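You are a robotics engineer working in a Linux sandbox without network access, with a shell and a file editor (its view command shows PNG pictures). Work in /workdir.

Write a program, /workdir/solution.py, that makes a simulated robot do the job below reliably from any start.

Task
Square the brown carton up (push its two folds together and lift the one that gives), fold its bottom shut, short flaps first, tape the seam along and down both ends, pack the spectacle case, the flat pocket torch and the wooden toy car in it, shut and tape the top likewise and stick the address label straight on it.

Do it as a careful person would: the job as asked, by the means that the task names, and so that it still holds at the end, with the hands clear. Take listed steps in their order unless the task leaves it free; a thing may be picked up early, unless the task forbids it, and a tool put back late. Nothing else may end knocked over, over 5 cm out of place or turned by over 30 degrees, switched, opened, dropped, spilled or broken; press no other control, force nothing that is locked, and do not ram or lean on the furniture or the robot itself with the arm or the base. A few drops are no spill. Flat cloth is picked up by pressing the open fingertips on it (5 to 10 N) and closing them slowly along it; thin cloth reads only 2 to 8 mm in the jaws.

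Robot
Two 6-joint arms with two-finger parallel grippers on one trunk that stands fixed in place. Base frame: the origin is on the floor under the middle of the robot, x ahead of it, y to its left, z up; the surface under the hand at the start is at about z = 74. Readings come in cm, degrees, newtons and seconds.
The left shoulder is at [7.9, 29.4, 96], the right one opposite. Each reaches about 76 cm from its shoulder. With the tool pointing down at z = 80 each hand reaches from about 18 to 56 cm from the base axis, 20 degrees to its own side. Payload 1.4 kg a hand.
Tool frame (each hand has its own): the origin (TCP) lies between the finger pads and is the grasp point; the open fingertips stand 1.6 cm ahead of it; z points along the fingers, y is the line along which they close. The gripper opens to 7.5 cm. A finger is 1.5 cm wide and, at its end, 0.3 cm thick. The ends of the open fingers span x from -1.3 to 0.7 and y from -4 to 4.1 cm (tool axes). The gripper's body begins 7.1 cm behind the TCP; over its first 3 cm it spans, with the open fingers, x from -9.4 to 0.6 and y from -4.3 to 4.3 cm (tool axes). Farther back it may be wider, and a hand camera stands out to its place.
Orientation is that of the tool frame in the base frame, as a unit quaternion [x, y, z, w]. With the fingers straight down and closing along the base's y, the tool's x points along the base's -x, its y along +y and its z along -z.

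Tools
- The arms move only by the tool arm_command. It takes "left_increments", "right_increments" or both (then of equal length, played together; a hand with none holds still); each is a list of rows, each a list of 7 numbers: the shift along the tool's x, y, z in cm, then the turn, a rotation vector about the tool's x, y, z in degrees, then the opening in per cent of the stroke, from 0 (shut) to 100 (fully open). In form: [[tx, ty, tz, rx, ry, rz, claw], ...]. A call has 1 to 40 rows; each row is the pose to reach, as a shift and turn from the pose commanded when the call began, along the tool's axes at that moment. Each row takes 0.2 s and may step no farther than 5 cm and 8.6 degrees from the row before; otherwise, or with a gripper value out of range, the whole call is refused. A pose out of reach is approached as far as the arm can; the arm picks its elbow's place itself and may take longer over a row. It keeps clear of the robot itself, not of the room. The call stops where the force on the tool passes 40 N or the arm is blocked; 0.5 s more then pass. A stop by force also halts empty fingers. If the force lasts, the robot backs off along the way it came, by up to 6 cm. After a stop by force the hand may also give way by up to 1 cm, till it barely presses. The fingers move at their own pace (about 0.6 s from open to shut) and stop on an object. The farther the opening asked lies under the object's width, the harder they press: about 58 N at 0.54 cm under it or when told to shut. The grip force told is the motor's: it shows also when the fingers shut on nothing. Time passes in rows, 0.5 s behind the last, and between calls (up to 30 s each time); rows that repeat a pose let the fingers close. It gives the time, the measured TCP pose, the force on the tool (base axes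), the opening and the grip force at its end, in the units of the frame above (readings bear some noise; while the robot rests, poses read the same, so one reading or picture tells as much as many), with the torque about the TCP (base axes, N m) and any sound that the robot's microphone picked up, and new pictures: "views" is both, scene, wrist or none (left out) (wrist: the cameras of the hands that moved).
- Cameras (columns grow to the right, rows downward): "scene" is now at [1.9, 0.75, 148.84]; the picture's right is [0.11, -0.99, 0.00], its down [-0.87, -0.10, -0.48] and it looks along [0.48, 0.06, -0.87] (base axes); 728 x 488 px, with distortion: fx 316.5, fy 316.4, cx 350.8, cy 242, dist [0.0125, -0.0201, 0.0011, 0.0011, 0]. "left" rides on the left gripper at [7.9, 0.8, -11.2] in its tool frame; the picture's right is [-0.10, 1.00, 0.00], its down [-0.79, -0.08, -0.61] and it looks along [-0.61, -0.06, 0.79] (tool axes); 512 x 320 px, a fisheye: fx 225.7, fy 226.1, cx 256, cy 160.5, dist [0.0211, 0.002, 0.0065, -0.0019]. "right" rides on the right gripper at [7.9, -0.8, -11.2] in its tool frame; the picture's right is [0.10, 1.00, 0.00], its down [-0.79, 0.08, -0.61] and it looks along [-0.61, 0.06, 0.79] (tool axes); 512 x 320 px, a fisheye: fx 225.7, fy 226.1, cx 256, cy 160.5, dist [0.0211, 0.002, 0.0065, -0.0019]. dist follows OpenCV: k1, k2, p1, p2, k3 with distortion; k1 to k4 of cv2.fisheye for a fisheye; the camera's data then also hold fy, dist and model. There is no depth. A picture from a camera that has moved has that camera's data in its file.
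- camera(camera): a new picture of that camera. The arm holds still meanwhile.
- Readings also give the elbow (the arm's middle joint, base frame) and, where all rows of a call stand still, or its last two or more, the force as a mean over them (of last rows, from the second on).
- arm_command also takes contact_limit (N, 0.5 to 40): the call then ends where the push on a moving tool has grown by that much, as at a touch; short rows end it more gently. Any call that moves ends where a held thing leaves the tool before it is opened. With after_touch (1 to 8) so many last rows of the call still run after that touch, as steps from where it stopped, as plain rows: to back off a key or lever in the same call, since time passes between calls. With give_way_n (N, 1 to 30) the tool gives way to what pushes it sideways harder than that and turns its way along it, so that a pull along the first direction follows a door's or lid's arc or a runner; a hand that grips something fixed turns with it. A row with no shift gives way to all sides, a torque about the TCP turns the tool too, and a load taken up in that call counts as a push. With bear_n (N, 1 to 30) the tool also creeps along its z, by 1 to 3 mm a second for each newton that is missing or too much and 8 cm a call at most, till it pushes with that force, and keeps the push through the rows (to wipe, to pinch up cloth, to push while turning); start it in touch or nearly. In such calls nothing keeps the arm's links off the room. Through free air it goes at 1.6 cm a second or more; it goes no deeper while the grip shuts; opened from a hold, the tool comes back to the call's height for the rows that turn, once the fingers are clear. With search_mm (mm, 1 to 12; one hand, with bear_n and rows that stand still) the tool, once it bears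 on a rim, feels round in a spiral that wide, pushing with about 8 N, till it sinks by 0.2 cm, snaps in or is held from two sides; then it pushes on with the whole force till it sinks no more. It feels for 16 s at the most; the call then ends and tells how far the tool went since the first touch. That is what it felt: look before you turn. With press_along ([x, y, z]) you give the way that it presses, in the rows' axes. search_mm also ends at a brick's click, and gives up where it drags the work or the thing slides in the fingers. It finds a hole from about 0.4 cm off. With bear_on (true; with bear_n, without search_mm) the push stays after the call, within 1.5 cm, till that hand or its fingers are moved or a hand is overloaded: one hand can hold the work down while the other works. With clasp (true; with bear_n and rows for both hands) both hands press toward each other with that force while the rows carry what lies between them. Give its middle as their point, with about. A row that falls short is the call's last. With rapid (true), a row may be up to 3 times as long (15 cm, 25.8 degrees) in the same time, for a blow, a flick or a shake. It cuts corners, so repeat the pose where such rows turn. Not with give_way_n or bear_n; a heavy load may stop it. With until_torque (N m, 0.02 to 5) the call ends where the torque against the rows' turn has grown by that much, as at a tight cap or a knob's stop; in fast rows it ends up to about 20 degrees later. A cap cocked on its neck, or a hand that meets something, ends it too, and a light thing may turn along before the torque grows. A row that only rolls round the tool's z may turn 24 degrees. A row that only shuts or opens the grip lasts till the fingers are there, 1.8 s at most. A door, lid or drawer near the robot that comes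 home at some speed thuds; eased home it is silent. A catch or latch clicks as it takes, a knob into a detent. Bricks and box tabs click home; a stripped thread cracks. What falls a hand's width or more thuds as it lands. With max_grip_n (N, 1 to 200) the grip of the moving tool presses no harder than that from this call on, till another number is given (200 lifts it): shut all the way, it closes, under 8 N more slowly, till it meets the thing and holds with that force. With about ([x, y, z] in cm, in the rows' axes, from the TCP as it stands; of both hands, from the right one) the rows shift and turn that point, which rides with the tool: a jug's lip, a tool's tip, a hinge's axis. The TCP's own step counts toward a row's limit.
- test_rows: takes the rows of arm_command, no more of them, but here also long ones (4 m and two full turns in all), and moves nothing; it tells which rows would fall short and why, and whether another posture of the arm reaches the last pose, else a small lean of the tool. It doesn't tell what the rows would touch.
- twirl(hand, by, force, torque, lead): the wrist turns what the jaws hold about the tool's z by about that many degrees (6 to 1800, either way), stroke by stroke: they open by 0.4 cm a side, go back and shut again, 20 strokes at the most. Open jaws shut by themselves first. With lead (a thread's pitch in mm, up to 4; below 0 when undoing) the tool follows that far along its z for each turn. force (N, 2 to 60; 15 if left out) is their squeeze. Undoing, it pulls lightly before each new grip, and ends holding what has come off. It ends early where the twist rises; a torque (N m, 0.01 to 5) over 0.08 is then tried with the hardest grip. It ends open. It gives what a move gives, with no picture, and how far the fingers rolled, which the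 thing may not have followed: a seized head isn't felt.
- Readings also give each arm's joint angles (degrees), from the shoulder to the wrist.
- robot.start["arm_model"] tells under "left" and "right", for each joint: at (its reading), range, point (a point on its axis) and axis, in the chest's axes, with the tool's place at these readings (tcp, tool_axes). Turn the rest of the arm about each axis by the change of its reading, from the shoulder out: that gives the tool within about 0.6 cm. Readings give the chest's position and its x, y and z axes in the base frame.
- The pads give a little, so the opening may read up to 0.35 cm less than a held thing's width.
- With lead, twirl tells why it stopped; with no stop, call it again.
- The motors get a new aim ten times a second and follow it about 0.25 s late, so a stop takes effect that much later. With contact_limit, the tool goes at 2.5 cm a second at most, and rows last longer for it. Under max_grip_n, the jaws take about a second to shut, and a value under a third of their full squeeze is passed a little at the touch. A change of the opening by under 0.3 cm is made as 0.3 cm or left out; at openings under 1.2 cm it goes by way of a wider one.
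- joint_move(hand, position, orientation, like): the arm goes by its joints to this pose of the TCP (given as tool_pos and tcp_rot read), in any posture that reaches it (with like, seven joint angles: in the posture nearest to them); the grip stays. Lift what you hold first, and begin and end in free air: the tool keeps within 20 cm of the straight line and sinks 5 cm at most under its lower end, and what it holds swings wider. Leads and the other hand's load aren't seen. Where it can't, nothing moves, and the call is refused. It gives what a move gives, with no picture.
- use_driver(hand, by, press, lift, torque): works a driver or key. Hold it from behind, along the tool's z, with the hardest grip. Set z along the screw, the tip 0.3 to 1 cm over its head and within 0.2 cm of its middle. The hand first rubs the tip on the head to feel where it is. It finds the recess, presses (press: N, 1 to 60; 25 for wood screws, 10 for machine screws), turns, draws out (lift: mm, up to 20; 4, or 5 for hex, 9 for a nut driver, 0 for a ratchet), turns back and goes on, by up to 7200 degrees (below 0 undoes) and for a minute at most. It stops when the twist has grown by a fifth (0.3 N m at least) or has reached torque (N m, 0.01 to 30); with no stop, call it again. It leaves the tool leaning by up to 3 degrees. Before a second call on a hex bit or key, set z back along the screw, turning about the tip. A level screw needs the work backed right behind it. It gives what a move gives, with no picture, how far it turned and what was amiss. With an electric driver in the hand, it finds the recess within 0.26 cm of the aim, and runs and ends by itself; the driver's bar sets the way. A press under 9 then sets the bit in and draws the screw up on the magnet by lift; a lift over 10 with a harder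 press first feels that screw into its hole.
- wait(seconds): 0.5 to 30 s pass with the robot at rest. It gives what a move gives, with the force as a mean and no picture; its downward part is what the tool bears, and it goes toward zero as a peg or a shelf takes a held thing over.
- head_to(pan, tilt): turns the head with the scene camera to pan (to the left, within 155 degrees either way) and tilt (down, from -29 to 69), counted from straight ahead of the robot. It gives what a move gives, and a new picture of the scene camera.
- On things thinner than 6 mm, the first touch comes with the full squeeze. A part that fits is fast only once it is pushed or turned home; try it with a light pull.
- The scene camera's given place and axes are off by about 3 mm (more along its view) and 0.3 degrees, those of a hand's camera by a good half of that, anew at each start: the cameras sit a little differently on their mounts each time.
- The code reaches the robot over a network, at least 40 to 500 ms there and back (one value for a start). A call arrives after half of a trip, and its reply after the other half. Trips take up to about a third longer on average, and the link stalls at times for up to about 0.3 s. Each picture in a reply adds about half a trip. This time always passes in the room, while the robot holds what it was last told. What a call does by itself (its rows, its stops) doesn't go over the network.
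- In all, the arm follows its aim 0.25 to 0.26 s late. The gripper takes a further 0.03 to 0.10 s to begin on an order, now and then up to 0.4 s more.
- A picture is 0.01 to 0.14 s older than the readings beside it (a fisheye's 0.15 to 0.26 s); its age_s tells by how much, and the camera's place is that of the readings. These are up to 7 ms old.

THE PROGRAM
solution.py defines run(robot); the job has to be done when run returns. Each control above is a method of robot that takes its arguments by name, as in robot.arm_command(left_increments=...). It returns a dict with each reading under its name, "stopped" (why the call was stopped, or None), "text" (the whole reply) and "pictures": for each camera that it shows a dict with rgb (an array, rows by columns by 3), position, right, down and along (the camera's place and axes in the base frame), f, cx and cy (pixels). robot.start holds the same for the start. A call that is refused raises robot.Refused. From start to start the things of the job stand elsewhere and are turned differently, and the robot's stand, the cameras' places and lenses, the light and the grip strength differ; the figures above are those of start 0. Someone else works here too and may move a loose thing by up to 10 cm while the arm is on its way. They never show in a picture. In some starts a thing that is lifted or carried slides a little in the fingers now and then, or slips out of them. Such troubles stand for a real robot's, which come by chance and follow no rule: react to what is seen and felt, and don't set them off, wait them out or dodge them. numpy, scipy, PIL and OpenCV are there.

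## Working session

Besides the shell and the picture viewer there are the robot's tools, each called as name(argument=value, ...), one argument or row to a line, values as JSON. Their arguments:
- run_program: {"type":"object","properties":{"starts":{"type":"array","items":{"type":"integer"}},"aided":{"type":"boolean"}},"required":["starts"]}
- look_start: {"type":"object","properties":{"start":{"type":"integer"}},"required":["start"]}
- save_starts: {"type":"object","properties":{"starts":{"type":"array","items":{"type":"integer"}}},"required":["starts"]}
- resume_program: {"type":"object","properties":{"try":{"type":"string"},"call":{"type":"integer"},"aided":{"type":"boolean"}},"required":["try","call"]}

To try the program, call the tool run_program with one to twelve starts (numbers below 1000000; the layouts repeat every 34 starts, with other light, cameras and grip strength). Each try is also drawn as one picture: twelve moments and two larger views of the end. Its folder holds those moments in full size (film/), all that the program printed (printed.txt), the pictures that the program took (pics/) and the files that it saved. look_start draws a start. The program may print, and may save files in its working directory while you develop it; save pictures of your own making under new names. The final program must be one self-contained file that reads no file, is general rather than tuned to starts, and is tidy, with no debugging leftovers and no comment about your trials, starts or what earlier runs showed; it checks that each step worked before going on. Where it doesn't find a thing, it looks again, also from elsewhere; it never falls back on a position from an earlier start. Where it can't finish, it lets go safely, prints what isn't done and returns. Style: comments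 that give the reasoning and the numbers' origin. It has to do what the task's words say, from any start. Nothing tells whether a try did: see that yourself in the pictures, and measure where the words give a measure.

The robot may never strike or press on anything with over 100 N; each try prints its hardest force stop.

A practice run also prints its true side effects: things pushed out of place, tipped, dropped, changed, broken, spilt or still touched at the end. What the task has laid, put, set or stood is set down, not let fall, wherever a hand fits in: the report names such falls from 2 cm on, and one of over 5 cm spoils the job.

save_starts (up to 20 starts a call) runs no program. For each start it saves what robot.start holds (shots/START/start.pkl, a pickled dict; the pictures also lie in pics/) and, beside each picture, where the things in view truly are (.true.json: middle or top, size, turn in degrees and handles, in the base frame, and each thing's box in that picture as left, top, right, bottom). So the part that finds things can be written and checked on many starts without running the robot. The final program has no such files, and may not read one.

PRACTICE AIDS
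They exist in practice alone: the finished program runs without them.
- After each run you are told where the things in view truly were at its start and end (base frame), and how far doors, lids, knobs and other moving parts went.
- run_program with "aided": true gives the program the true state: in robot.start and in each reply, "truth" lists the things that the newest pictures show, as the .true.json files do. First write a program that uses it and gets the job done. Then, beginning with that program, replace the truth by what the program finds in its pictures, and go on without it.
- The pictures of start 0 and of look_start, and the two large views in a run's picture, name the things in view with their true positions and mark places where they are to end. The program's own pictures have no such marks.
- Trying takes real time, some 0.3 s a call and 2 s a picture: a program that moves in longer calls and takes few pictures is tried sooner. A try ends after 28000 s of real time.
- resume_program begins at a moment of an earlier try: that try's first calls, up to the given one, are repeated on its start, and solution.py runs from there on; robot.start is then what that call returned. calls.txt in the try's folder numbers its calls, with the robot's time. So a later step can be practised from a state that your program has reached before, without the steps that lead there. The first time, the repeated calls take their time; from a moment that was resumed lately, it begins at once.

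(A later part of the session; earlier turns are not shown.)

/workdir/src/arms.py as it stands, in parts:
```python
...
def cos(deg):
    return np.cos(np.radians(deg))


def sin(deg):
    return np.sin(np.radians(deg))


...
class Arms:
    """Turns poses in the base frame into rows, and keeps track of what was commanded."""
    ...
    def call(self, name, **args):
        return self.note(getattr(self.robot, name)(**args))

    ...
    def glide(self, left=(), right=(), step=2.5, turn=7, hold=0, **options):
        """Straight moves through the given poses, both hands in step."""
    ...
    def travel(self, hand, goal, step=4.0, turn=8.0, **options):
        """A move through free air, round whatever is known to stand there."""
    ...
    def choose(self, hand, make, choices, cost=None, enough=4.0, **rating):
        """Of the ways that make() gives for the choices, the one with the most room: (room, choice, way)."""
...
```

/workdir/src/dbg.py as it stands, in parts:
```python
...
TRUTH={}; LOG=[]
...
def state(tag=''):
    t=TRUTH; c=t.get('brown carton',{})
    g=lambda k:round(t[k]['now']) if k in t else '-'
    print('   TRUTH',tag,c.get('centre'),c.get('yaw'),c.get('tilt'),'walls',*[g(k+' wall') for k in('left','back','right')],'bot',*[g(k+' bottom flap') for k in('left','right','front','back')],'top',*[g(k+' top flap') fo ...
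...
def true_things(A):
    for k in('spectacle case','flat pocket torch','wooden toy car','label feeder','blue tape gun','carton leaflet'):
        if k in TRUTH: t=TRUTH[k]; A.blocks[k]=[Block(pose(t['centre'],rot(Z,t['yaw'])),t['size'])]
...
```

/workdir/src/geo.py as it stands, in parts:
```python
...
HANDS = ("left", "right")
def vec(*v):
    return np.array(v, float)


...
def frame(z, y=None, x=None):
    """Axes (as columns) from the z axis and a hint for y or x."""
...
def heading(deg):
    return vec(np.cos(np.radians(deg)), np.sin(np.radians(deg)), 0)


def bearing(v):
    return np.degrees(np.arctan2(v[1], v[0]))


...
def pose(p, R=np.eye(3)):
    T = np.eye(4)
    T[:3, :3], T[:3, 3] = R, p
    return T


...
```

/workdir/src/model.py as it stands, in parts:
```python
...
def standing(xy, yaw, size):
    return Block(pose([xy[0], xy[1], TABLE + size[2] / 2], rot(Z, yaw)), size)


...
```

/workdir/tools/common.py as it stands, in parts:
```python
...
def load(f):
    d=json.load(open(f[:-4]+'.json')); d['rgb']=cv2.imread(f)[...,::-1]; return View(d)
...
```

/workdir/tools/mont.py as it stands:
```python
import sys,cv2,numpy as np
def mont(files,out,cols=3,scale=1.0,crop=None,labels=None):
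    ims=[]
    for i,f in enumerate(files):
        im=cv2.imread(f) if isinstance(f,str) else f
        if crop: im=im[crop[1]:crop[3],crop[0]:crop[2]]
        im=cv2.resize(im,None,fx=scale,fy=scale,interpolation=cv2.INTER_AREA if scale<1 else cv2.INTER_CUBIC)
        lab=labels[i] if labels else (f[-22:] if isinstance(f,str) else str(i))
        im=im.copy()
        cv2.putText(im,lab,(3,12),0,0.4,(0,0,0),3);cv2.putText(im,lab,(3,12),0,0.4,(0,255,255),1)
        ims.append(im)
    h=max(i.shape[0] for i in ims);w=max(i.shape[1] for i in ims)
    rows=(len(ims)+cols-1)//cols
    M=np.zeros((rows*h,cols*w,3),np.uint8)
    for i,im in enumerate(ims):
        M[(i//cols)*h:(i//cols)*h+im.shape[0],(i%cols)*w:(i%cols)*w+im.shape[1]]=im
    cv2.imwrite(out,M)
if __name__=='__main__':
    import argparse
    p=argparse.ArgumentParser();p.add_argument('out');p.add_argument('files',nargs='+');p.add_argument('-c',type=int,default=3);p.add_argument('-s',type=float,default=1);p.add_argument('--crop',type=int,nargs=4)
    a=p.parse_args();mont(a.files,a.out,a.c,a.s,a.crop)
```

```bash
cd /workdir; cat src/arms.py src/dbg.py src/x.py
```

```text
# ---------------------------------------------------------------- moving
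class Failed(Exception):
    """A step did not work and the job cannot go on."""


def other(hand):
    return HANDS[hand == "left"]


def cos(deg):
    return np.cos(np.radians(deg))


def sin(deg):
    return np.sin(np.radians(deg))


def tip_at(p, R):
    """The tool pose that has the finger ends at p."""
    return pose(p - R @ TIP, R)


def steps(A, B, step, turn):
    d, a = gap(A, B)
    return max(1, int(np.ceil(max(d / step, a / turn) - 1e-6)))


class Arms:
    """Turns poses in the base frame into rows, and keeps track of what was commanded."""

    def __init__(self, robot):
        self.robot, self.now, self.views = robot, robot.start, {}
        self.note(robot.start)
        self.aim = {h: self.at(h) for h in HANDS}
        self.opening = {h: self.width(h) for h in HANDS}
        self.load = {h: np.zeros((0, 4)) for h in HANDS}  # balls round a held thing, in the tool frame
        self.blocks = {}
        self.random = np.random.default_rng(0)

    def note(self, reply):
        if "left_tool_pos" in reply:
            self.now = reply
        for name, pic in (reply.get("pictures") or {}).items():
            self.views[name] = View(pic)
        return reply

    def call(self, name, **args):
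        return self.note(getattr(self.robot, name)(**args))

    def at(self, hand):
        return pose(self.now[hand + "_tool_pos"], Rot.from_quat(self.now[hand + "_tcp_rot"]).as_matrix())

    def tip(self, hand):
        return apply(self.at(hand), TIP)

    def width(self, hand):
        return self.now[hand + "_grip_width"]

    def force(self, hand):
        return vec(*self.now[hand + "_ft_force"])

    def play(self, paths, **options):
        """One row for each pose. Tells whether the arms got through without a stop."""
        count = max(map(len, paths.values()))
        paths = {h: p + p[-1:] * (count - len(p)) for h, p in paths.items()}
        views = options.pop("views", None)
        for i in range(0, count, 40):
            for h, path in paths.items():
                moves = [inv(self.aim[h]) @ T for T in path[i:i + 40]]
                claw = float(np.clip(self.opening[h] / 0.075, 0, 100))
                options[h + "_increments"] = [[*M[:3, 3].tolist(), *rotvec(M[:3, :3]).tolist(), claw] for M in moves]
            if views and i + 40 >= count:
                options["views"] = views
            reply = self.call("arm_command", **options)
            for h, path in paths.items():
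                short = reply["stopped"] or h + " hand out of reach" in reply["text"]
                self.aim[h] = self.at(h) if short else path[i:i + 40][-1]
            if reply["stopped"]:
                return False
        return True

    def glide(self, left=(), right=(), step=2.5, turn=7, hold=0, **options):
        """Straight moves through the given poses, both hands in step."""
        ways = {h: list(w) for h, w in zip(HANDS, (left, right)) if len(w)}
        paths, last = {h: [] for h in ways}, dict(self.aim)
        for i in range(max(map(len, ways.values()))):
            goals = {h: w[min(i, len(w) - 1)] for h, w in ways.items()}
            n = max(steps(last[h], T, step, turn) for h, T in goals.items())
            for h, T in goals.items():
                paths[h] += [blend(last[h], T, (k + 1) / n) for k in range(n)]
            last = goals
        return self.play({h: p + p[-1:] * hold for h, p in paths.items()}, **options)

    def move(self, hand, *way, **options):
        return self.glide(**{hand: way}, **options)

    def jaws(self, hand, opening, **options):
        self.opening[hand] = opening
        return self.play({hand: [self.aim[hand]] * 3}, **options)

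    def shape(self, hand, q, opening=None):
        """Balls round an arm and what it holds."""
        b = balls(hand, q, self.opening[hand] if opening is None else opening)
        load = self.load[hand]
        if len(load):
            b = np.vstack([np.column_stack([apply(chain(hand, q)[0], load[:, :3]), load[:, 3]]), b])
        return b

    def clearance(self, hand, q, mate=None, skip=()):
        b = self.shape(hand, q)
        blocks = [k for name, ks in self.blocks.items() if name not in skip for k in ks]
        free = min(room(b, blocks), (b[:, 2] - b[:, 3]).min() - TABLE, own_room(hand, b))
        return free if mate is None else min(free, apart(b, mate))

    def route(self, hand, goal):
        """Joint angles along a free way to a pose: straight if possible, else by two random trees."""
        mate = self.shape(other(hand), solve(other(hand), self.at(other(hand)))[0])
        ends = [np.clip(solve(hand, T)[0], Q_LO + 0.5, Q_HI - 0.5) for T in (self.aim[hand], goal)]
        tight = [self.clearance(hand, q, mate) for q in ends]
        places = [chain(hand, q)[0][:3, 3] for q in ends]

        def free(q):
            # 3 cm of room are kept, less close to an end that has less itself.
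            p = chain(hand, q)[0][:3, 3]
            need = min([3.0] + [c - 0.3 + 0.15 * np.linalg.norm(p - e) for c, e in zip(tight, places)])
            return self.clearance(hand, q, mate) > need

        def joined(a, b):
            n = int(np.abs((b - a) * vec(1, 1, 0.8, 0.5, 0.5, 0.4)).max() / 2) + 1
            return all(free(a + (b - a) * k / n) for k in sorted(range(1, n + 1), key=lambda k: -(k & -k)))

        if joined(*ends):
            return ends
        trees = [[(q, None)] for q in ends]
        lo = np.maximum(np.minimum(*ends) - 50, vec(-100, -60, -70, -80, -75, -112))
        hi = np.minimum(np.maximum(*ends) + 50, vec(100, 80, 80, 84, 75, 112))
        for k in range(3000):
            mine, theirs = trees[k % 2], trees[1 - k % 2]
            target = self.random.uniform(lo, hi)
            near = min(mine, key=lambda node: np.linalg.norm(node[0] - target))
            q = near[0] + (target - near[0]) * min(1, 35 / np.linalg.norm(target - near[0]))
            if not joined(near[0], q):
                continue
            mine.append((q, near))
            meet = min(theirs, key=lambda node: np.linalg.norm(node[0] - q))
            if joined(q, meet[0]):
                halves = [[], []]
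                for half, node in zip(halves, (mine[-1], meet) if k % 2 == 0 else (meet, mine[-1])):
                    while node:
                        half.append(node[0])
                        node = node[1]
                way = halves[0][::-1] + halves[1]
                for _ in range(40):
                    i, j = sorted(self.random.choice(len(way) - 1, 2))
                    a, b = (way[n] + (way[n + 1] - way[n]) * self.random.uniform() for n in (i, j))
                    if i < j and joined(a, b):
                        way[i + 1:j + 1] = [a, b]
                return way
        raise Failed("found no free way for the %s arm" % hand)

    def travel(self, hand, goal, step=4.0, turn=8.0, **options):
        """A move through free air, round whatever is known to stand there."""
        way = self.route(hand, goal)
        fine = [chain(hand, a + (b - a) * t)[0] for a, b in zip(way, way[1:])
                for t in np.linspace(0, 1, int(np.abs(b - a).max() * 1.5) + 2)[1:]][:-1] + [goal]
        path, last = [], self.aim[hand]
        for T, after in zip(fine, fine[1:] + [None]):
            if after is None or steps(last, after, step, turn) > 1:
                n = steps(last, T, step, turn)
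                path += [blend(last, T, (k + 1) / n) for k in range(n)]
                last = T
        if not self.play({hand: path}, **options):
            raise Failed("the %s arm ran into something" % hand)

    def rate(self, hand, way, opening=None, skip=(), extra=(), floor=-99.0):
        """The least room along a way, in cm; 5 degrees to a joint's limit count as 1 cm."""
        blocks = [k for name, ks in self.blocks.items() if name not in skip for k in ks]
        solved = [solve(hand, T) for T in way]
        worst = min(margin for _, margin in solved) / 5
        for q, _ in solved:
            if worst <= floor:
                break
            b = self.shape(hand, q, opening)
            # The finger ends are meant to touch; what lies behind them may come close, if it must.
            rest = np.delete(b, len(self.load[hand]) + np.array([0, 1, 7, 8]), 0)
            near = min(room(rest, extra), (rest[:, 2] - rest[:, 3]).min() - TABLE)
            worst = min(worst, room(b, blocks), own_room(hand, b), 2.5 * near)
        return worst

    def choose(self, hand, make, choices, cost=None, enough=4.0, **rating):
        """Of the ways that make() gives for the choices, the one with the most room: (room, choice, way)."""
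        best = (-99.0, None, None)
        for choice in itertools.product(*choices):
            price = cost(*choice) if cost else 0
            if enough - price > best[0]:
                way = make(*choice)
                score = min(enough, self.rate(hand, way, floor=best[0] + price, **rating)) - price
                if score > best[0]:
                    best = (score, choice, way)
        return best

import pickle, json, time, os, sys, itertools, traceback
np.set_printoptions(precision=2, suppress=True, linewidth=170)
VERBOSE=True
TRUTH={}; LOG=[]
_note=Arms.note
def note(s,r):
    if r.get('truth') and (r.get('pictures') or {}).get('scene') is not None:
        for k in [k for k,v in TRUTH.items() if 'now' in v]: del TRUTH[k]
    for t in r.get('truth') or []: TRUTH[t['name'].replace('brown carton ','')]=t
    LOG.append({k:v for k,v in r.items() if k!='pictures'})
    return _note(s,r)
Arms.note=note
_play=Arms.play
def play(s,paths,**k):
    for h,p in paths.items():
        m=min(solve(h,T)[1] for T in p)
        if m<0.5: print('  !! margin',h,round(m,1),solve(h,min(p,key=lambda T:solve(h,T)[1]))[0].round())
    ok=_play(s,paths,**k); r=s.now
    notes=[l for l in r['text'].split('\n') if not any(l.startswith(w) for w in('t:','left_','right_','chest','head pan','left joints allow','right joints allow','stops so far'))]
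    for h,p in paths.items():
        M=s.at(h); LOG[-1][h+'_cmd']=p[-1]
        if VERBOSE or not ok or notes: print(f"#{len(LOG)-1} t{r['t']:.0f} {h[0]}",M[:3,3].round(1),'e',(M[:3,3]-p[-1][:3,3]).round(1),round(gap(M,p[-1])[1]),'F',s.force(h).round(),'w',s.width(h),(r['stopped'] or '')[:90],' | '.join(notes)[:140])
    return ok
Arms.play=play
def state(tag=''):
    t=TRUTH; c=t.get('brown carton',{})
    g=lambda k:round(t[k]['now']) if k in t else '-'
    print('   TRUTH',tag,c.get('centre'),c.get('yaw'),c.get('tilt'),'walls',*[g(k+' wall') for k in('left','back','right')],'bot',*[g(k+' bottom flap') for k in('left','right','front','back')],'top',*[g(k+' top flap') for k in('left','right','front','back')])
def finish():
    pickle.dump(LOG,open('log.pkl','wb')); print(' '*2600)
def true_box():
    """Pose of the carton's middle: x along the seam (to its right wall), z toward its top flaps, from the parts in view."""
    t=TRUTH; S={'left':(-11.17,0),'right':(11.17,0),'back':(0,8.17),'front':(0,-8.17)}
    A=[];B=[]
    for k,(x,y) in S.items():
        if k+' wall' in t: A.append([x,-y,0]); B.append(t[k+' wall']['centre'])
        for e,z in(('top',1),('bottom',-1)):
            n=f'{k} {e} flap'
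            if n in t: A.append([x*11/11.17,-y*8/8.17,z*(5.05-(.4 if x else 0))]); B.append(t[n]['pivot'])
    A.append([0,8.17,0]); B.append(t['brown carton']['centre'])
    A=np.array(A,float);B=np.array(B,float)
    R=Rot.align_vectors(B-B.mean(0),A-A.mean(0))[0].as_matrix()
    T=pose(B.mean(0)-R@A.mean(0),R); e=np.abs(apply(T,A)-B).max()
    if e>.5: print('   true_box misfit',round(e,1),len(A))
    return T
def true_things(A):
    for k in('spectacle case','flat pocket torch','wooden toy car','label feeder','blue tape gun','carton leaflet'):
        if k in TRUTH: t=TRUTH[k]; A.blocks[k]=[Block(pose(t['centre'],rot(Z,t['yaw'])),t['size'])]
def run(robot):
    try: main(robot)
    except Exception: traceback.print_exc(file=sys.stdout)
    finish()
def panels(B,up,which='walls long short'):
    """B: x seam, z = open side considered (up=+1 top flaps)"""
    out=[]
    for s in(1,-1):
        if 'walls' in which: out+=[Block(B@pose([s*11.17,0,0]),(.35,16.7,10.1)),Block(B@pose([0,s*8.17,0]),(22.7,.35,10.1))]
        if 'long' in which: out+=[Block(B@pose([0,s*8.17,up*9.05]),(22,.35,8))]
        if 'short' in which: out+=[Block(B@pose([s*11.17,0,up*8.65]),(.35,15.5,8))]
    return out
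def upright(B):
    """same box with z up and x to the right"""
    x=B[:3,0]*(1 if B[1,0]<0 else -1)
    return pose(B[:3,3],frame(Z,x=x))
def aimed(p,tilt,az,roll):
    """finger ends at p; the hand leans by tilt toward the bearing az"""
    o=heading(az)*sin(tilt)+Z*cos(tilt)
    return tip_at(p,frame(-o,x=heading(az+roll)+1e-3*Z) if tilt<1 else frame(-o,x=heading(az))@rot(Z,roll))
```

```bash
cd /workdir; cat src/dev.py; for n in 5 6 7 8 10; do echo "=== e$n"; cat src/e$n.py; done; ls runs; cat build py show last
```

```text
import pickle, json, time, os, sys
np.set_printoptions(precision=2, suppress=True, linewidth=170)
def spline(T0, way, step, turn):
    out=[]
    for T in way:
        d,a=gap(T0,T); n=max(1,int(np.ceil(max(d/step,a/turn)-1e-6)))
        out+=[blend(T0,T,i/n) for i in range(1,n+1)]; T0=T
    return out
class Bot:
    def __init__(s,robot):
        s.r=robot; s.last=robot.start; s.n=0; s.log=[]; s.truth={}; s.views={}
        s.take(robot.start)
        s.cmd={h:s.at(h) for h in HANDS}
        s.claw={h:(100. if s.last[h+'_finger_force']<3 and s.last[h+'_grip_width']>7.2 else (0. if s.last[h+'_finger_force']>3 else s.last[h+'_grip_width']/.075)) for h in HANDS}
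    def take(s,r):
        if 'left_tool_pos' in r: s.last=r
        if r.get('truth') and (r.get('pictures') or {}).get('scene') is not None: s.truth={k:v for k,v in s.truth.items() if 'now' not in v}
        for t in r.get('truth') or []: s.truth[t['name'].replace('brown carton ','')]=t
        for k,p in (r.get('pictures') or {}).items(): s.views[k]=View(p)
        s.log.append({k:v for k,v in r.items() if k!='pictures'})
        return r
    def call(s,name,**k):
        s.n+=1
        return s.take(getattr(s.r,name)(**k))
    def save(s): pickle.dump(s.log,open('log.pkl','wb'))
    def at(s,h): return pose(s.last[h+'_tool_pos'],Rot.from_quat(s.last[h+'_tcp_rot']).as_matrix())
    def q(s,h): return angles_of(h,s.last[h+'_joint angles'])
    def F(s,h): return np.array(s.last[h+'_ft_force'])
    def play(s,paths,claws={},**k):
        n=max(len(p) for p in paths.values())
        for h in paths:
            paths[h]=list(paths[h])+[paths[h][-1]]*(n-len(paths[h]))
            m=min(solve(h,T)[1] for T in paths[h])
            if m<0.5: print('  !! margin',h,round(m,1),solve(h,min(paths[h],key=lambda T:solve(h,T)[1]))[0])
        s.claw.update(claws)
        for i in range(0,n,40):
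            a={}
            for h in paths:
                I=inv(s.cmd[h]); a[h+'_increments']=[[*map(float,(I@T)[:3,3]),*map(float,rotvec((I@T)[:3,:3])),float(s.claw[h])] for T in paths[h][i:i+40]]
            kk=dict(k)
            if i+40<n: kk.pop('views',None)
            r=s.call('arm_command',**a,**kk)
            notes=[l for l in r['text'].split('\n') if not any(l.startswith(w) for w in('t:','left_','right_','chest','head pan','left joints allow','right joints allow'))]
            for h in paths:
                s.cmd[h]=paths[h][i:i+40][-1]; M=s.at(h); s.log[-1][h+'_cmd']=s.cmd[h]
                print(f"#{s.n} t{r['t']:.0f} {h[0]} at",M[:3,3],'err',M[:3,3]-s.cmd[h][:3,3],rotvec(M[:3,:3]@s.cmd[h][:3,:3].T).round(1),'F',s.F(h),'w',r[h+'_grip_width'],r[h+'_finger_force'],(r['stopped'] or '')[:90],' | '.join(notes)[:120])
                if r['stopped'] or 'out of reach' in r['text'] or 'bear_n' in k or 'give_way_n' in k: s.cmd[h]=M
            if r['stopped']: break
        return r
    def go(s,h,*way,claw=None,step=3,turn=7,hold=0,**k):
        p=spline(s.cmd[h],way or [s.cmd[h]],step,turn); p+=[p[-1]]*hold
        return s.play({h:p},{} if claw is None else {h:claw},**k)
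    def go2(s,L,R,step=3,turn=7,hold=0,claws={},**k):
        P={'left':[],'right':[]}; c=dict(s.cmd)
        for l,r in zip(L,R):
            n=max(len(spline(c['left'],[l],step,turn)),len(spline(c['right'],[r],step,turn)))
            for h,T in(('left',l),('right',r)):
                P[h]+=[blend(c[h],T,i/n) for i in range(1,n+1)]; c[h]=T
        for h in P: P[h]+=[P[h][-1]]*hold
        return s.play(P,claws,**k)
    def jpath(s,h,T,step=4,turn=8):
        q0=solve(h,s.cmd[h])[0]; q1=solve(h,T)[0]
        n=2
        while True:
            p=[chain(h,q0+(q1-q0)*i/n)[0] for i in range(n+1)]; p[0]=s.cmd[h]; p[-1]=T
            if all(gap(a,b)[0]<step and gap(a,b)[1]<turn for a,b in zip(p,p[1:])) or n>120: return p[1:]
            n+=1
    def jgo(s,h,T,claw=None,**k):
        return s.play({h:s.jpath(h,T)},{} if claw is None else {h:claw},**k)
    def cam(s,c='scene'):
        s.call('camera',camera=c); return s.views[c]
    def head(s,pan,tilt):
        s.call('head_to',pan=pan,tilt=tilt); return s.views['scene']
    def state(s,tag=''):
        t=s.truth; c=t.get('brown carton',{})
        g=lambda k:t[k]['now'] if k in t else None
        print('   TRUTH',tag,c.get('centre'),c.get('yaw'),c.get('tilt'),'walls',[g(k+' wall') for k in('left','back','right')],'bot',[g(k+' bottom flap') for k in('left','right','front','back')],'top',[g(k+' top flap') for k in('left','right','front','back')])
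CAM={'left':pose([7.9,.8,-11.2],frame(vec(-.61,-.06,.79),x=vec(-.1,1,0))),'right':pose([7.9,-.8,-11.2],frame(vec(-.61,.06,.79),x=vec(.1,1,0)))}
def look_pose(h,target,eye):
    best=None
    for r in range(0,360,10):
        z=unit(target-eye); C=pose(eye,frame(z,x=np.cross(z,vec(.01,.02,1)))@rot(Z,r))
        T=C@inv(CAM[h]); q,m=solve(h,T)
        sc=min(m,15)-abs(q[5])*.02-max(0,80-T[2,3])*5
        if best is None or sc>best[0]: best=(sc,T,m)
    return best[1],best[2]
def look_at(h,target,eye,up=22,pref=None):
    best=None
    for r in range(0,360,10):
        z=unit(target-eye); C=pose(eye,frame(z,x=np.cross(z,vec(.01,.02,1)))@rot(Z,r)@rot(X,-up))
        T=C@inv(CAM[h]); q,m=solve(h,T)
        sc=min(m,15)-abs(q[5])*.02-max(0,80-T[2,3])*5
        if pref is not None: sc+=pref(T)
        if best is None or sc>best[0]: best=(sc,T,m)
    return best[1],best[2]
TIP=vec(-.3,0,1.6)
def tip(p,R): return pose(p-R@TIP,R)
def cs(a): return np.cos(np.radians(a))
def sn(a): return np.sin(np.radians(a))
def quiet_end():
    print(' '*2600)
def settle(b,targets,n=2,tol=.06):
    for _ in range(n):
        e={h:T[:3,3]-b.at(h)[:3,3] for h,T in targets.items()}
        if max(abs(v[2]) for v in e.values())<tol: break
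        b.play({h:[shifted(b.cmd[h],e[h][2]*Z)] for h in e})
def gun_pose(p,n,t,th):
    u=n*cs(th)+t*sn(th); v=n*sn(th)-t*cs(th)
    return pose(p,np.column_stack([u,v,np.cross(u,v)]))
def gun_true(g):
    u=heading(g['yaw']); v=np.cross(Z,u)
    return pose(vec(*g['centre'])+14.15*u-5*v,np.column_stack([u,v,Z]))
def grip_on_gun(beta,u=-20.,w=-.5): return pose([u,3.2,w],frame(vec(sn(beta),0,-cs(beta)),y=Y))
def carton_true(b):
    c=vec(*b.truth['brown carton']['centre']); r=heading(b.truth['brown carton']['yaw']); c[2]=74
    return c,r,np.cross(Z,r)
def square(b,upto=100):
    tl=30; hl,hr=.25,.9
    c,r,a=carton_true(b)
    lf=c-11*r; rf=c+27*r
    RL=frame(-Z*cs(tl)+r*sn(tl),x=-a); RR=frame(-Z*cs(tl)-r*sn(tl),x=-a)
    b.go2([tip(lf-1.5*r+5*Z,RL)],[tip(rf+2*r+5*Z,RR)])
    b.go2([tip(lf-1.5*r+.1*Z,RL)],[tip(rf+2*r-.7*Z,RR)],step=1,hold=2)
    zl=apply(b.at('left'),TIP)[2]+hl; zr=apply(b.at('right'),TIP)[2]+hr
    pl=lf+(zl-74)*Z; pr=rf+(zr-74)*Z
    b.go2([tip(pl-1.2*r,RL)],[tip(pr+1.2*r,RR)],step=1)
    settle(b,{'left':tip(pl,RL),'right':tip(pr,RR)})
    pl=pl+(b.cmd['left'][2,3]-tip(pl,RL)[2,3])*Z; pr=pr+(b.cmd['right'][2,3]-tip(pr,RR)[2,3])*Z
    b.go2([tip(pl,RL)],[tip(pr,RR)],step=.5)
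    L=[];R=[]
    for ph,F in [(2,8),(2,24),(4,24),(7,20),(12,14),(20,10),(35,7),(50,5),(70,4),(90,4),(upto,4)]:
        p=pr+16*(r*(cs(ph)-cs(2))+Z*(sn(ph)-sn(2))); d=unit(p-pl)
        L.append(loaded('left',tip(pl,RL),F*r*cs(ph/2),pl)); R.append(loaded('right',tip(p,RR),-F*d,p))
    b.go2(L,R,step=1,views='scene'); b.state('squared')
=== e5
def run(robot):
    b=Bot(robot)
    b.head(-10,55)
    b.jgo('left',pose([40,20,95],DOWN),claw=0)
    b.jgo('right',pose([40,-40,95],DOWN),claw=0)
    tl=30; hl,hr=.25,.9
    b.cam(); b.state()
    c=vec(*b.truth['brown carton']['centre']); r=heading(b.truth['brown carton']['yaw']); a=np.cross(Z,r); c[2]=74
    lf=c-11*r; rf=c+27*r
    RL=frame(-Z*cs(tl)+r*sn(tl),x=-a); RR=frame(-Z*cs(tl)-r*sn(tl),x=-a)
    b.go2([tip(lf-1.5*r+5*Z,RL)],[tip(rf+2*r+5*Z,RR)])
    b.go2([tip(lf-1.5*r+.1*Z,RL)],[tip(rf+2*r-.7*Z,RR)],step=1,hold=2)
    zl=apply(b.at('left'),TIP)[2]+hl; zr=apply(b.at('right'),TIP)[2]+hr
    pl=lf+(zl-74)*Z; pr=rf+(zr-74)*Z
    b.go2([tip(pl-1.2*r,RL)],[tip(pr+1.2*r,RR)],step=1)
    settle(b,{'left':tip(pl,RL),'right':tip(pr,RR)})
    pl=pl+(b.cmd['left'][2,3]-tip(pl,RL)[2,3])*Z; pr=pr+(b.cmd['right'][2,3]-tip(pr,RR)[2,3])*Z
    b.go2([tip(pl,RL)],[tip(pr,RR)],step=.5)
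    for ph,F in [(2,8),(2,24),(4,24),(7,20),(12,14),(20,10),(35,7),(50,5),(70,4),(90,4),(100,4)]:
        p=pr+16*(r*(cs(ph)-cs(2))+Z*(sn(ph)-sn(2))); d=unit(p-pl)
        b.go2([loaded('left',tip(pl,RL),F*r*cs(ph/2),pl)],[loaded('right',tip(p,RR),-F*d,p)],step=1,views='both' if ph>30 else 'scene'); b.state((ph,F))
        print('   tips',apply(b.at('left'),TIP)-pl,apply(b.at('right'),TIP)-p,b.F('left'),b.F('right'))
        if b.last['stopped']: break
    b.go('right',shifted(b.cmd['right'],8*r+4*Z),step=1,views='scene'); b.state('(off')
    b.call('wait',seconds=5); b.cam(); b.state('(5s')
    b.save(); quiet_end()
=== e6
def run(robot):
    b=Bot(robot)
    b.head(-40,55)
    b.jgo('right',chain('right',vec(0,10,0,65,0,0))[0],claw=100,views='both')
    g=b.truth['blue tape gun']; print(g); G=gun_true(g); H=grip_on_gun(35,u=-20,w=-.7)
    T=G@H; print(solve('right',T))
    b.jgo('right',T@pose([0,0,-12]))
    b.go('right',T,step=2,views='wrist')
    b.go('right',claw=0,hold=5,views='both')
    b.go('right',shifted(T,18*Z),step=1.5,views='both'); print(b.truth['blue tape gun'])
    RL=frame(-Z*cs(30)-Y*sn(30),x=-X)
    b.jgo('left',tip(vec(45,-9,80),RL),claw=0)
    b.go('left',tip(vec(45,-9,74.3),RL),step=1)
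    b.head(-20,66)
    t=-X; y=-24
    def gp(x,z,th): return gun_pose(vec(x,y,z),-Z,t,th)@H
    b.jgo('right',gp(47,85,-20),turn=4,views='both') if False else b.play({'right':b.jpath('right',gp(47,85,-20),2,4)},views='both')
    print(b.truth['blue tape gun'])
    b.go('right',gp(47,77,-20),step=1,hold=2,views='scene')
    b.go('right',gp(47,75.6,-20),step=.5,hold=2,views='scene'); b.cam('left')
    for x in (45,42,38,33):
        b.go('right',gp(x,75.4,-20),step=.7,hold=2,views='scene'); print(b.last['right_wrist_torque'],b.truth['blue tape gun']['centre'],b.truth['blue tape gun']['tilt'])
    b.cam('left')
    b.go('right',gp(28,75,-50),step=.7,turn=3,hold=2,views='scene')
    for z,th in ((73,-55),(70,-55),(69,-45),(69,-35),(68,-30)):
        b.go('right',gp(26.5,z,th),step=.7,turn=3,hold=2,views='scene'); print(b.last['right_wrist_torque'],b.truth['blue tape gun']['centre'],b.truth['blue tape gun']['tilt'])
    b.go('right',gp(22,72,-30),step=.7,hold=2,views='scene')
    b.go('right',gp(22,85,-30),step=1,hold=2,views='scene'); b.cam('left')
    b.save(); quiet_end()
=== e7
def run(robot):
    b=Bot(robot)
    H=grip_on_gun(35,u=-20,w=-.7)
    b.go('left',shifted(b.cmd['left'],10*Z),step=2)
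    T,m=look_at('left',vec(45,-14,77),vec(45,12,88)); print(m,T[:3,3])
    b.jgo('left',T)
    t=-X; y=-14
    def gp(x,z,th): return gun_pose(vec(x,y,z),-Z,t,th)@H
    b.play({'right':b.jpath('right',gp(47,83,-20),2,4)},views='both')
    for th in (-45,0,20,35):
        print(th,solve('right',gp(47,76,th)))
        b.go('right',gp(47,80,th),step=1,turn=4,hold=1)
        b.go('right',gp(47,76.5,th),step=.7,hold=1)
        b.go('right',loaded('right',gp(47,76,th),-15*Z,vec(47,y,75)),step=.5,hold=8); b.cam('left')
        b.go('right',shifted(b.cmd['right'],-3*X),step=.5,hold=1)
        b.go('right',gp(42,81,th),step=.7,hold=1); b.cam('left')
    b.save(); quiet_end()
=== e8
def run(robot):
    b=Bot(robot); b.claw={'left':0.,'right':0.}
    b.cam(); b.state()
    c,r,a=carton_true(b)
    def notch(ph,back=0,F=None,w=3):
        C=c+11*r+16*(r*cs(ph)+Z*sn(ph))+.35*Z; bis=r*cs(ph/2)+Z*sn(ph/2); C=C+.3*bis
        tl=np.clip(90-ph/2,15,55); o=r*sn(tl)+Z*cs(tl)
        R=frame(-o*cs(25)+a*sn(25),x=-a)
        T=tip(C-bis*w/2/np.tan(np.radians(ph/2))+back*o,R)
        return T if F is None else loaded('right',T,F,C)
    b.go('right',shifted(b.cmd['right'],-10*Y),claw=40)
    b.jgo('right',notch(42,7))
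    b.go('right',notch(42,1),*[notch(x) for x in range(45,81,5)],notch(85,F=-8*Z-2*r),step=1.5,hold=1,views='scene'); b.state(85)
    b.go('left',shifted(b.cmd['left'],-4*r+6*Z),shifted(b.cmd['left'],-16*r+14*Z),views='scene'); b.state('left off')
    for top in (130,150,165):
        b.go('right',*[notch(x,F=-8*Z-2*r) for x in np.arange(90,top+1,5)],step=1.5,hold=2,views='scene'); b.state(top)
        b.go('right',*[notch(x,F=-5*Z) for x in np.arange(top,89,-5)],step=1.5,hold=1,views='scene'); b.state('90')
        if top>130: break
        c,r,a=carton_true(b)
    b.go('right',notch(90,8),step=1.5,hold=4,views='scene'); b.state('off')
    b.save(); quiet_end()
=== e10
def panels(B,up,which='walls long short'):
    """B: x seam, z = open side considered (up=+1 top flaps)"""
    out=[]
    for s in(1,-1):
        if 'walls' in which: out+=[Block(B@pose([s*11.17,0,0]),(.35,16.7,10.1)),Block(B@pose([0,s*8.17,0]),(22.7,.35,10.1))]
        if 'long' in which: out+=[Block(B@pose([0,s*8.17,up*9.05]),(22,.35,8))]
        if 'short' in which: out+=[Block(B@pose([s*11.17,0,up*8.65]),(.35,15.5,8))]
    return out
def upright(B):
    """same box with z up and x to the right"""
    x=B[:3,0]*(1 if B[1,0]<0 else -1)
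    return pose(B[:3,3],frame(Z,x=x))
def aimed(p,tilt,az,roll):
    """finger ends at p; the hand leans by tilt toward the bearing az"""
    o=heading(az)*sin(tilt)+Z*cos(tilt)
    return tip_at(p,frame(-o,x=heading(az+roll)+1e-3*Z) if tilt<1 else frame(-o,x=heading(az))@rot(Z,roll))
def main(robot):
    A=Arms(robot); A.opening={'left':0,'right':7.5}
    A.call('camera',camera='scene'); true_things(A); B=true_box()
    A.blocks['box']=[Block(B,(22.7,16.7,26))]
    r,a=B[:3,0],B[:3,2]; H=B[:3,3]-5.05*a+8.1*Z
    goal=vec(42,-13,92.2)
    def make(p,dl,flip,gy):
        gr=heading(gy); ga=np.cross(Z,gr); Hg=goal+8.1*ga
        def at(Hh,rr,pp,back=0):
            aa=np.cross(Z,rr); z0=aa*cos(pp)-Z*sin(pp); z=z0*cos(dl)+rr*sin(dl)
            return pose(Hh-5.8*z0-back*z,frame(z,y=flip*np.cross(z0,rr)))
        T=at(H,r,p); low=-Z*8*sin(p)*.85+a*0; mid=heading((bearing(r)+gy)/2)
        return [shifted(at(H,r,p,5),low),shifted(at(H,r,p,-.5),low),T,at(H+5*Z+3*a,r,p+15),at(Hg+6*Z-5*ga,mid,72),at(Hg+5*Z-3*ga,gr,90),at(Hg+2.5*Z-ga,gr,92),at(Hg,gr,90)]
    h='right'
    res=A.choose(h,make,[(20,30,40),range(-30,31,15),(1,-1),(-100,-115,-130)],cost=lambda p,d,f,s:p*.02+abs(d)*.01,skip=['box'],opening=7.5); print(res[:2]); W=res[2]
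    pin=B[:3,3]-9*r+8.35*Z
    res=A.choose('left',lambda t,az,ro:[aimed(pin+4*Z,t,az,ro),aimed(pin,t,az,ro)],[(30,45),range(60,151,30),range(0,360,45)],skip=['box'],extra=A.blocks['box']); print(res[:2]); P=res[2]
    A.travel('left',P[0]); A.move('left',P[1],loaded('left',P[1],-4*Z,pin),step=1)
    A.travel(h,W[0]); A.move(h,*W[1:3],step=1.5,views='scene'); A.jaws(h,0,views='scene'); state('pinched')
    A.move('left',shifted(P[0],-2*r+Z),shifted(P[0],-16*r+4*Z))
    for T in W[3:]:
        A.move(h,T,step=1.5,turn=5,hold=1,views='scene'); state()
    A.jaws(h,4); A.move(h,W[-1]@pose([0,0,-5]),views='scene'); state('free'); print(true_box())
002_start1
004_start1
005_start33
006_start33
007_start0
008_start0
009_start0
010_start0
011_start0
012_start0
013_start3
014_start3
015_start3
016_start0
017_start0
018_start0
019_start0
#!/bin/bash
# ./build e9  -> dev solution
cd /workdir; cat src/geo.py src/model.py src/arms.py $(ls src/steps*.py 2>/dev/null) src/dbg.py src/$1.py > solution.py; python3 -m py_compile solution.py
#!/bin/bash
cd /workdir; PYTHONPATH=/workdir/tools:$PYTHONPATH exec python3 "$@"
#!/bin/bash
d=$(./last); grep -v '^ *$' $d/printed.txt | cut -c1-${1:-150} | tail -${2:-60}
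#!/bin/bash
ls -d /workdir/runs/*/ | sort -V | tail -${1:-1} | head -1 | sed 's:/$::'
```

View /workdir/start0/pics/000_scene.png

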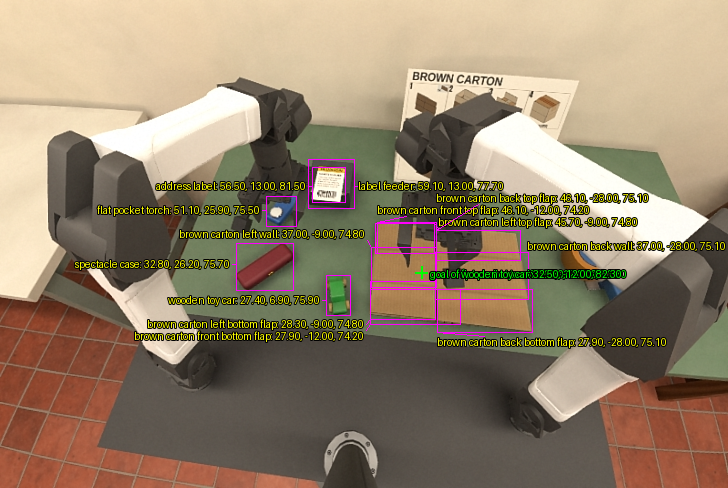

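```bash
cd /workdir; ls -la view pics | head -70; cat shots/0/*true.json 2>/dev/null | head -c 100; ls shots/0 shots/0/pics; python3 - <<'E'
import json,glob
for f in glob.glob('/workdir/shots/0/**/*scene*.true.json',recursive=True):
    d=json.load(open(f))
    for t in (d if isinstance(d,list) else d.get('things',d)):
        print({k:v for k,v in t.items() if k!='box'})
E
```

```text
pics:
total 8
drwxr-xr-x  2 agent agent 4096 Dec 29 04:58 .
drwxr-xr-x 10 agent agent 4096 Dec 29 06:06 ..

view:
total 1540
drwxr-xr-x  2 agent agent   4096 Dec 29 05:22 .
drwxr-xr-x 10 agent agent   4096 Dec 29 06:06 ..
-rw-r--r--  1 agent agent 699899 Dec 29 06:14 m.png
-rw-r--r--  1 agent agent 864646 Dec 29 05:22 m2.png
shots/0:
pics
start.pkl

shots/0/pics:
000_left.json
000_left.png
000_left.true.json
000_right.json
000_right.png
000_right.true.json
000_scene.json
000_scene.png
000_scene.true.json
{'name': 'brown carton', 'centre': [37.0, -12.0, 74.2], 'size': [22.0, 10.1, 0.4], 'yaw': -90.0, 'tilt': 0, 'foot_top_z': [74.0, 74.3]}
{'name': 'spectacle case', 'centre': [32.8, 26.2, 75.7], 'size': [14.8, 5.2, 3.4], 'yaw': -44.0, 'tilt': 0, 'foot_top_z': [74.0, 77.4]}
{'name': 'brown carton inside', 'top': [32.5, -12.0, 82.3], 'size': [20.8, 14.8], 'yaw': -90.0}
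{'name': 'flat pocket torch', 'centre': [51.1, 25.9, 75.5], 'size': [10.0, 5.0, 3.0], 'yaw': 157.0, 'tilt': 0, 'foot_top_z': [74.0, 77.0]}
{'name': 'wooden toy car', 'centre': [27.4, 6.9, 75.9], 'size': [9.6, 4.9, 3.8], 'yaw': -165.0, 'tilt': 0, 'foot_top_z': [74.0, 77.8]}
{'name': 'address label', 'centre': [56.5, 13.0, 81.5], 'size': [7.6, 11.4, 0.0], 'yaw': -90.0, 'tilt': 0, 'foot_top_z': [81.4, 81.6]}
{'name': 'brown carton left bottom flap', 'centre': [28.3, -9.0, 74.8], 'handles': [[25.0, -11.6, 74.9]], 'moves': 'turns', 'axis': [0.0, -1.0, 0.03], 'pivot': [32.3, -9.0, 74.8], 'now': 0.0, 'shut_open': [90.0, 0.0]}
{'name': 'brown carton front bottom flap', 'centre': [27.9, -12.0, 74.2], 'handles': [[24.6, -8.4, 74.2]], 'moves': 'turns', 'axis': [0.0, 1.0, 0.0], 'pivot': [31.9, -12.0, 74.2], 'now': 0.0, 'shut_open': [90.0, 0.0]}
{'name': 'brown carton left wall', 'centre': [37.0, -9.0, 74.8], 'moves': 'turns', 'axis': [-1.0, 0.0, 0.0], 'pivot': [37.0, -17.0, 74.9], 'now': 2.0, 'shut_open': [90.0, 0.0]}
{'name': 'brown carton back bottom flap', 'centre': [27.9, -28.0, 75.1], 'handles': [[24.6, -31.6, 75.1]], 'moves': 'turns', 'axis': [0.0, -1.0, 0.0], 'pivot': [31.9, -28.0, 75.1], 'now': 0.0, 'shut_open': [90.0, 0.0]}
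{'name': 'label feeder', 'centre': [59.1, 13.0, 77.7], 'size': [12.0, 11.8, 7.5], 'yaw': -90.0, 'tilt': 0, 'foot_top_z': [74.0, 81.5]}
{'name': 'brown carton left top flap', 'centre': [45.7, -9.0, 74.8], 'handles': [[49.0, -9.0, 74.8]], 'moves': 'turns', 'axis': [0.0, 1.0, -0.03], 'pivot': [41.7, -9.0, 74.8], 'now': 0.0, 'shut_open': [90.0, 0.0]}
{'name': 'brown carton back wall', 'centre': [37.0, -28.0, 75.1], 'moves': 'turns', 'axis': [-1.0, 0.0, 0.0], 'pivot': [37.0, -39.0, 74.9], 'now': 178.0, 'shut_open': [90.0, 0.0]}
{'name': 'brown carton front top flap', 'centre': [46.1, -12.0, 74.2], 'handles': [[49.4, -12.0, 74.2]], 'moves': 'turns', 'axis': [0.0, -1.0, 0.0], 'pivot': [42.1, -12.0, 74.2], 'now': 0.0, 'shut_open': [90.0, 0.0]}
{'name': 'brown carton back top flap', 'centre': [46.1, -28.0, 75.1], 'handles': [[49.4, -28.0, 75.1]], 'moves': 'turns', 'axis': [0.0, 1.0, 0.0], 'pivot': [42.1, -28.0, 75.1], 'now': 0.0, 'shut_open': [90.0, 0.0]}
```

```bash
cd /workdir; tail -5 runs/019_start0/calls.txt | cut -c1-150; python3 - <<'E'
import pickle
L=pickle.load(open('runs/019_start0/log.pkl','rb'))
for t in L[-1]['truth']:
    if 'carton' in t['name']: print({k:v for k,v in t.items() if k not in('box','moves','shut_open')})
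print(L[-1]['left_tool_pos'],L[-1]['right_tool_pos'])
E
cat tools/common.py
```

```text
55 102.8 s arm_command
56 104.2 s arm_command
57 105.5 s arm_command
58 106.9 s arm_command
59 107.8 s arm_command
{'name': 'brown carton', 'centre': [41.1, -1.1, 87.1], 'size': [22.0, 10.1, 0.4], 'yaw': -127.0, 'tilt': 90, 'foot_top_z': [82.1, 92.2]}
{'name': 'brown carton inside', 'top': [47.6, -6.0, 91.6], 'size': [20.8, 14.8], 'yaw': -127.0}
{'name': 'brown carton back bottom flap', 'centre': [49.6, -16.0, 96.2], 'handles': [[48.1, -19.3, 99.3]], 'axis': [-0.6, -0.8, 0.0], 'pivot': [48.8, -15.5, 92.2], 'now': -13.4}
{'name': 'brown carton right bottom flap', 'centre': [38.1, -17.2, 95.9], 'handles': [[36.9, -14.9, 99.1]], 'axis': [-0.47, 0.88, 0.0], 'pivot': [38.2, -17.1, 91.8], 'now': -0.7}
{'name': 'brown carton front bottom flap', 'centre': [41.1, -1.1, 96.3], 'handles': [[43.3, 1.7, 99.5]], 'axis': [0.6, 0.8, 0.0], 'pivot': [41.1, -1.1, 92.2], 'now': 0.3}
{'name': 'brown carton back wall', 'centre': [48.8, -15.5, 87.1], 'axis': [0.0, 0.0, 1.0], 'pivot': [42.1, -24.1, 87.1], 'now': 115.3}
{'name': 'brown carton left bottom flap', 'centre': [51.7, 0.6, 95.9], 'handles': [[52.9, -1.7, 99.1]], 'axis': [0.47, -0.88, 0.0], 'pivot': [51.7, 0.6, 91.8], 'now': -0.0}
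{'name': 'brown carton right wall', 'centre': [38.2, -17.2, 87.1], 'axis': [0.0, 0.0, 1.0], 'pivot': [34.6, -10.0, 87.1], 'now': 64.7}
{'name': 'brown carton left wall', 'centre': [51.7, 0.6, 87.1], 'axis': [0.0, 0.0, 1.0], 'pivot': [55.3, -6.6, 87.1], 'now': 64.7}
{'name': 'brown carton back top flap', 'centre': [48.8, -15.4, 78.0], 'handles': [[48.8, -15.4, 74.8]], 'axis': [0.6, 0.8, 0.0], 'pivot': [48.8, -15.5, 82.1], 'now': 0.4}
{'name': 'brown carton right top flap', 'centre': [38.2, -17.1, 78.4], 'handles': [[38.2, -17.1, 75.2]], 'axis': [0.47, -0.88, 0.0], 'pivot': [38.2, -17.1, 82.5], 'now': 0.0}
{'name': 'brown carton front top flap', 'centre': [41.2, -1.1, 78.0], 'handles': [[41.2, -1.2, 74.8]], 'axis': [-0.6, -0.8, 0.0], 'pivot': [41.1, -1.1, 82.1], 'now': 1.5}
[41.63, 11.37, 100.56] [48.36, -18.73, 102.47]
import sys,json,glob,pickle
sys.path.insert(0,'/workdir/tools')
exec(open('/workdir/src/geo.py').read())
exec(open('/workdir/src/model.py').read())
from mont import mont
np.set_printoptions(precision=2,suppress=True,linewidth=170)
def load(f):
    d=json.load(open(f[:-4]+'.json')); d['rgb']=cv2.imread(f)[...,::-1]; return View(d)
def grid(im,o,ppc,every=2):
    im=im.copy()
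    for k in range(-60,60,every):
        x=int(round((k-o[0])*ppc)); y=int(round((o[1]-k)*ppc))
        if 0<=x<im.shape[1]: cv2.line(im,(x,0),(x,8),(255,255,0),1); cv2.putText(im,str(k),(x-6,20),0,.35,(255,255,0),1)
        if 0<=y<im.shape[0]: cv2.line(im,(0,y),(8,y),(255,255,0),1); cv2.putText(im,str(k),(10,y+4),0,.35,(255,255,0),1)
    for i in range(-60,60,every):
        for j in range(-60,60,every):
            cv2.circle(im,(int(round((i-o[0])*ppc)),int(round((o[1]-j)*ppc))),1,(255,255,0),-1)
    return im
def cs(a): return np.cos(np.radians(a))
def sn(a): return np.sin(np.radians(a))
def tip(p,R): return pose(p-R@TIP,R)
exec(open('/workdir/src/arms.py').read())
import itertools
class Fake(Arms):
    def __init__(s):
        s.opening={h:0 for h in HANDS}; s.load={h:np.zeros((0,4)) for h in HANDS}; s.blocks={}; s.random=np.random.default_rng(0)
```

```bash
cd /workdir; cat >> src/x.py <<'E'
def true_rim(end='bottom'):
    """centre of the upper rim, seam bearing (to the right wall), interior angle"""
    t=TRUTH; P={k:vec(*t[f'{k} {end} flap']['pivot']) for k in('left','right','front','back') if f'{k} {end} flap' in t}
    for k in('left','right','front','back'):
        if k not in P and k+' wall' in t: P[k]=vec(*t[k+' wall']['centre'])
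    if 'front' not in P: P['front']=vec(*t['brown carton']['centre'])
    c=(P['front']+P['back'])/2; psi=bearing(P['right']-P['left'])
    return c,psi,(bearing(P['back']-P['front'])-psi)%180
def see(A,tag=''):
    A.call('camera',camera='scene'); state(tag)
E
cat src/x.py - > src/e11.py <<'E'
def main(robot):
    A=Arms(robot); A.opening={'left':3,'right':3}
    see(A); true_things(A); c,psi,al=true_rim(); print(c,psi,al); c[2]=98.0
    A.blocks['box']=[standing(c,psi,(24,18,26))]
    def at(h,c,psi,al,lean,flip,up=0):
        s=1 if h=='right' else -1
        d=heading(psi+al); R=frame(-Z*cos(lean)+d*sin(lean),x=flip*d)
        return pose(c+s*11.17*heading(psi)+up*Z,R)
    goal=vec(47,-15,98)
    plan=[(c,psi,al,4.2),(c,psi,al,0),(c,psi,133,0),(c,psi,90,0),((c+goal)/2,-86,90,0),(goal,-45,90,0),(goal,-45,90,4.2)]
    W={}
    for h in HANDS:
        r=A.choose(h,lambda l,f:[at(h,p[0],p[1],p[2],l,f,p[3]) for p in plan],[range(-40,41,10),(1,-1)],cost=lambda l,f:abs(l)*.01,skip=['box']); print(h,r[:2]); W[h]=r[1]
    def go(*ps,**k): A.glide(**{h:[at(h,p[0],p[1],p[2],*W[h],p[3]) for p in ps] for h in HANDS},**k)
    for h in HANDS: A.travel(h,at(h,*plan[0][:3],*W[h],4.2))
    go(plan[1],step=1.5,views='scene'); state()
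    A.opening={'left':0,'right':0}; go(plan[1],hold=3)
    for hold in (0,):
        go(*[(c,psi,a,0) for a in np.linspace(al,133,8)],turn=5,hold=2,views='scene'); state('over')
        go(*[(c,psi,a,0) for a in np.linspace(133,90,5)],turn=5,hold=2,views='scene'); state('90')
    go(*[(c+(goal-c)*t,psi+(-45-psi)*t,90,0) for t in np.linspace(0,1,9)],turn=5,hold=2,views='scene'); state('moved')
    A.opening={'left':5,'right':5}; go(plan[5],hold=3,views='scene'); state('open')
    go(plan[6],views='scene'); state('free')
    A.call('wait',seconds=10); see(A,'10s'); print(true_rim())
E
./build e11
```

```text
(no output)
```

resume_program(
  try="019_start0",
  call=59,
  aided=true,
)

```text
start 0: the program ran to its end; ended at 141 s after 12 calls; force stops 0; side effects: lost carton left bottom is still touched; lost carton right bottom is still touched; lost carton front bottom is still touched; picture: runs/020_start0/film.png
truly, at the start (base frame, cm): brown carton middle [37.0, -12.0, 74.2], turned -90.0 degrees; spectacle case middle [32.8, 26.2, 75.7], turned -44.0 degrees; brown carton inside top [32.5, -12.0, 82.3], turned -90.0 degrees; flat pocket torch middle [51.1, 25.9, 75.5], turned 157.0 degrees; wooden toy car middle [27.4, 6.9, 75.9], turned -165.0 degrees; address label middle [56.5, 13.0, 81.5], turned -90.0 degrees; brown carton left bottom flap middle [28.3, -9.0, 74.8], turned to 0.0 degrees (shut 90.0, open 0.0); brown carton front bottom flap middle [27.9, -12.0, 74.2], turned to 0.0 degrees (shut 90.0, open 0.0); brown carton left wall middle [37.0, -9.0, 74.8], turned to 2.0 degrees (shut 90.0, open 0.0); brown carton back bottom flap middle [27.9, -28.0, 75.1], turned to 0.0 degrees (shut 90.0, open 0.0); label feeder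 middle [59.1, 13.0, 77.7], turned -90.0 degrees; brown carton left top flap middle [45.7, -9.0, 74.8], turned to 0.0 degrees (shut 90.0, open 0.0); brown carton back wall middle [37.0, -28.0, 75.1], turned to 178.0 degrees (shut 90.0, open 0.0); brown carton front top flap middle [46.1, -12.0, 74.2], turned to 0.0 degrees (shut 90.0, open 0.0); brown carton back top flap middle [46.1, -28.0, 75.1], turned to 0.0 degrees (shut 90.0, open 0.0)
truly, at the end (base frame, cm): brown carton middle [49.7, -21.0, 88.9], turned -48.0 degrees; spectacle case middle [32.8, 26.2, 75.7], turned -44.0 degrees; brown carton inside top [55.0, -15.0, 93.8], turned -48.0 degrees; flat pocket torch middle [51.1, 25.9, 75.5], turned 157.0 degrees; wooden toy car middle [27.4, 6.9, 75.9], turned -165.0 degrees; address label middle [56.5, 13.0, 81.5], turned -90.0 degrees; brown carton right bottom flap middle [60.6, -21.8, 99.7], turned to -13.1 degrees (shut 90.0, open 0.0); brown carton left bottom flap middle [45.1, -4.9, 95.4], turned to -0.1 degrees (shut 90.0, open 0.0); brown carton right wall middle [61.3, -22.2, 91.0], turned to 106.9 degrees (shut 90.0, open 0.0); brown carton front bottom flap middle [50.5, -18.2, 96.8], turned to 46.0 degrees (shut 90.0, open 0.0); brown carton left wall middle [46.6, -5.8, 86.8], turned to 106.9 degrees (shut 90.0, open 0.0); brown carton back bottom flap middle [57.4, -5.5, 97.8], turned to -12.8 degrees (shut 90.0, open 0.0); brown carton back wall middle [58.2, -7.0, 88.9], turned to 73.1 degrees (shut 90.0, open 0.0); brown carton left top flap middle [48.1, -6.7, 78.2], turned to -1.3 degrees (shut 90.0, open 0.0); brown carton front top flap middle [51.4, -21.8, 80.0], turned to 2.2 degrees (shut 90.0, open 0.0); brown carton back top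 flap middle [59.7, -8.0, 80.0], turned to 1.3 degrees (shut 90.0, open 0.0)
truly, parts that move: brown carton left bottom flap turns from 90 (shut) to 0 (open) degrees: 0 at the start, -3.2 to 16.2 on the way, -0.1 at the end; brown carton front bottom flap turns from 90 (shut) to 0 (open) degrees: 0 at the start, 0 to 53 on the way, 46 at the end; brown carton left wall turns from 90 (shut) to 0 (open) degrees: 2 at the start, 2 to 107.1 on the way, 106.9 at the end; brown carton back bottom flap turns from 90 (shut) to 0 (open) degrees: 0 at the start, -37.2 to 1.6 on the way, -12.8 at the end; brown carton left top flap turns from 90 (shut) to 0 (open) degrees: 0 at the start, -3.4 to 1.3 on the way, -1.3 at the end; brown carton back wall turns from 90 (shut) to 0 (open) degrees: 178 at the start, 72.9 to 178 on the way, 73.1 at the end; brown carton front top flap turns from 90 (shut) to 0 (open) degrees: 0 at the start, 0 to 11.5 on the way, 2.2 at the end; brown carton back top flap turns from 90 (shut) to 0 (open) degrees: 0 at the start, 0 to 3.1 on the way, 1.3 at the end
```

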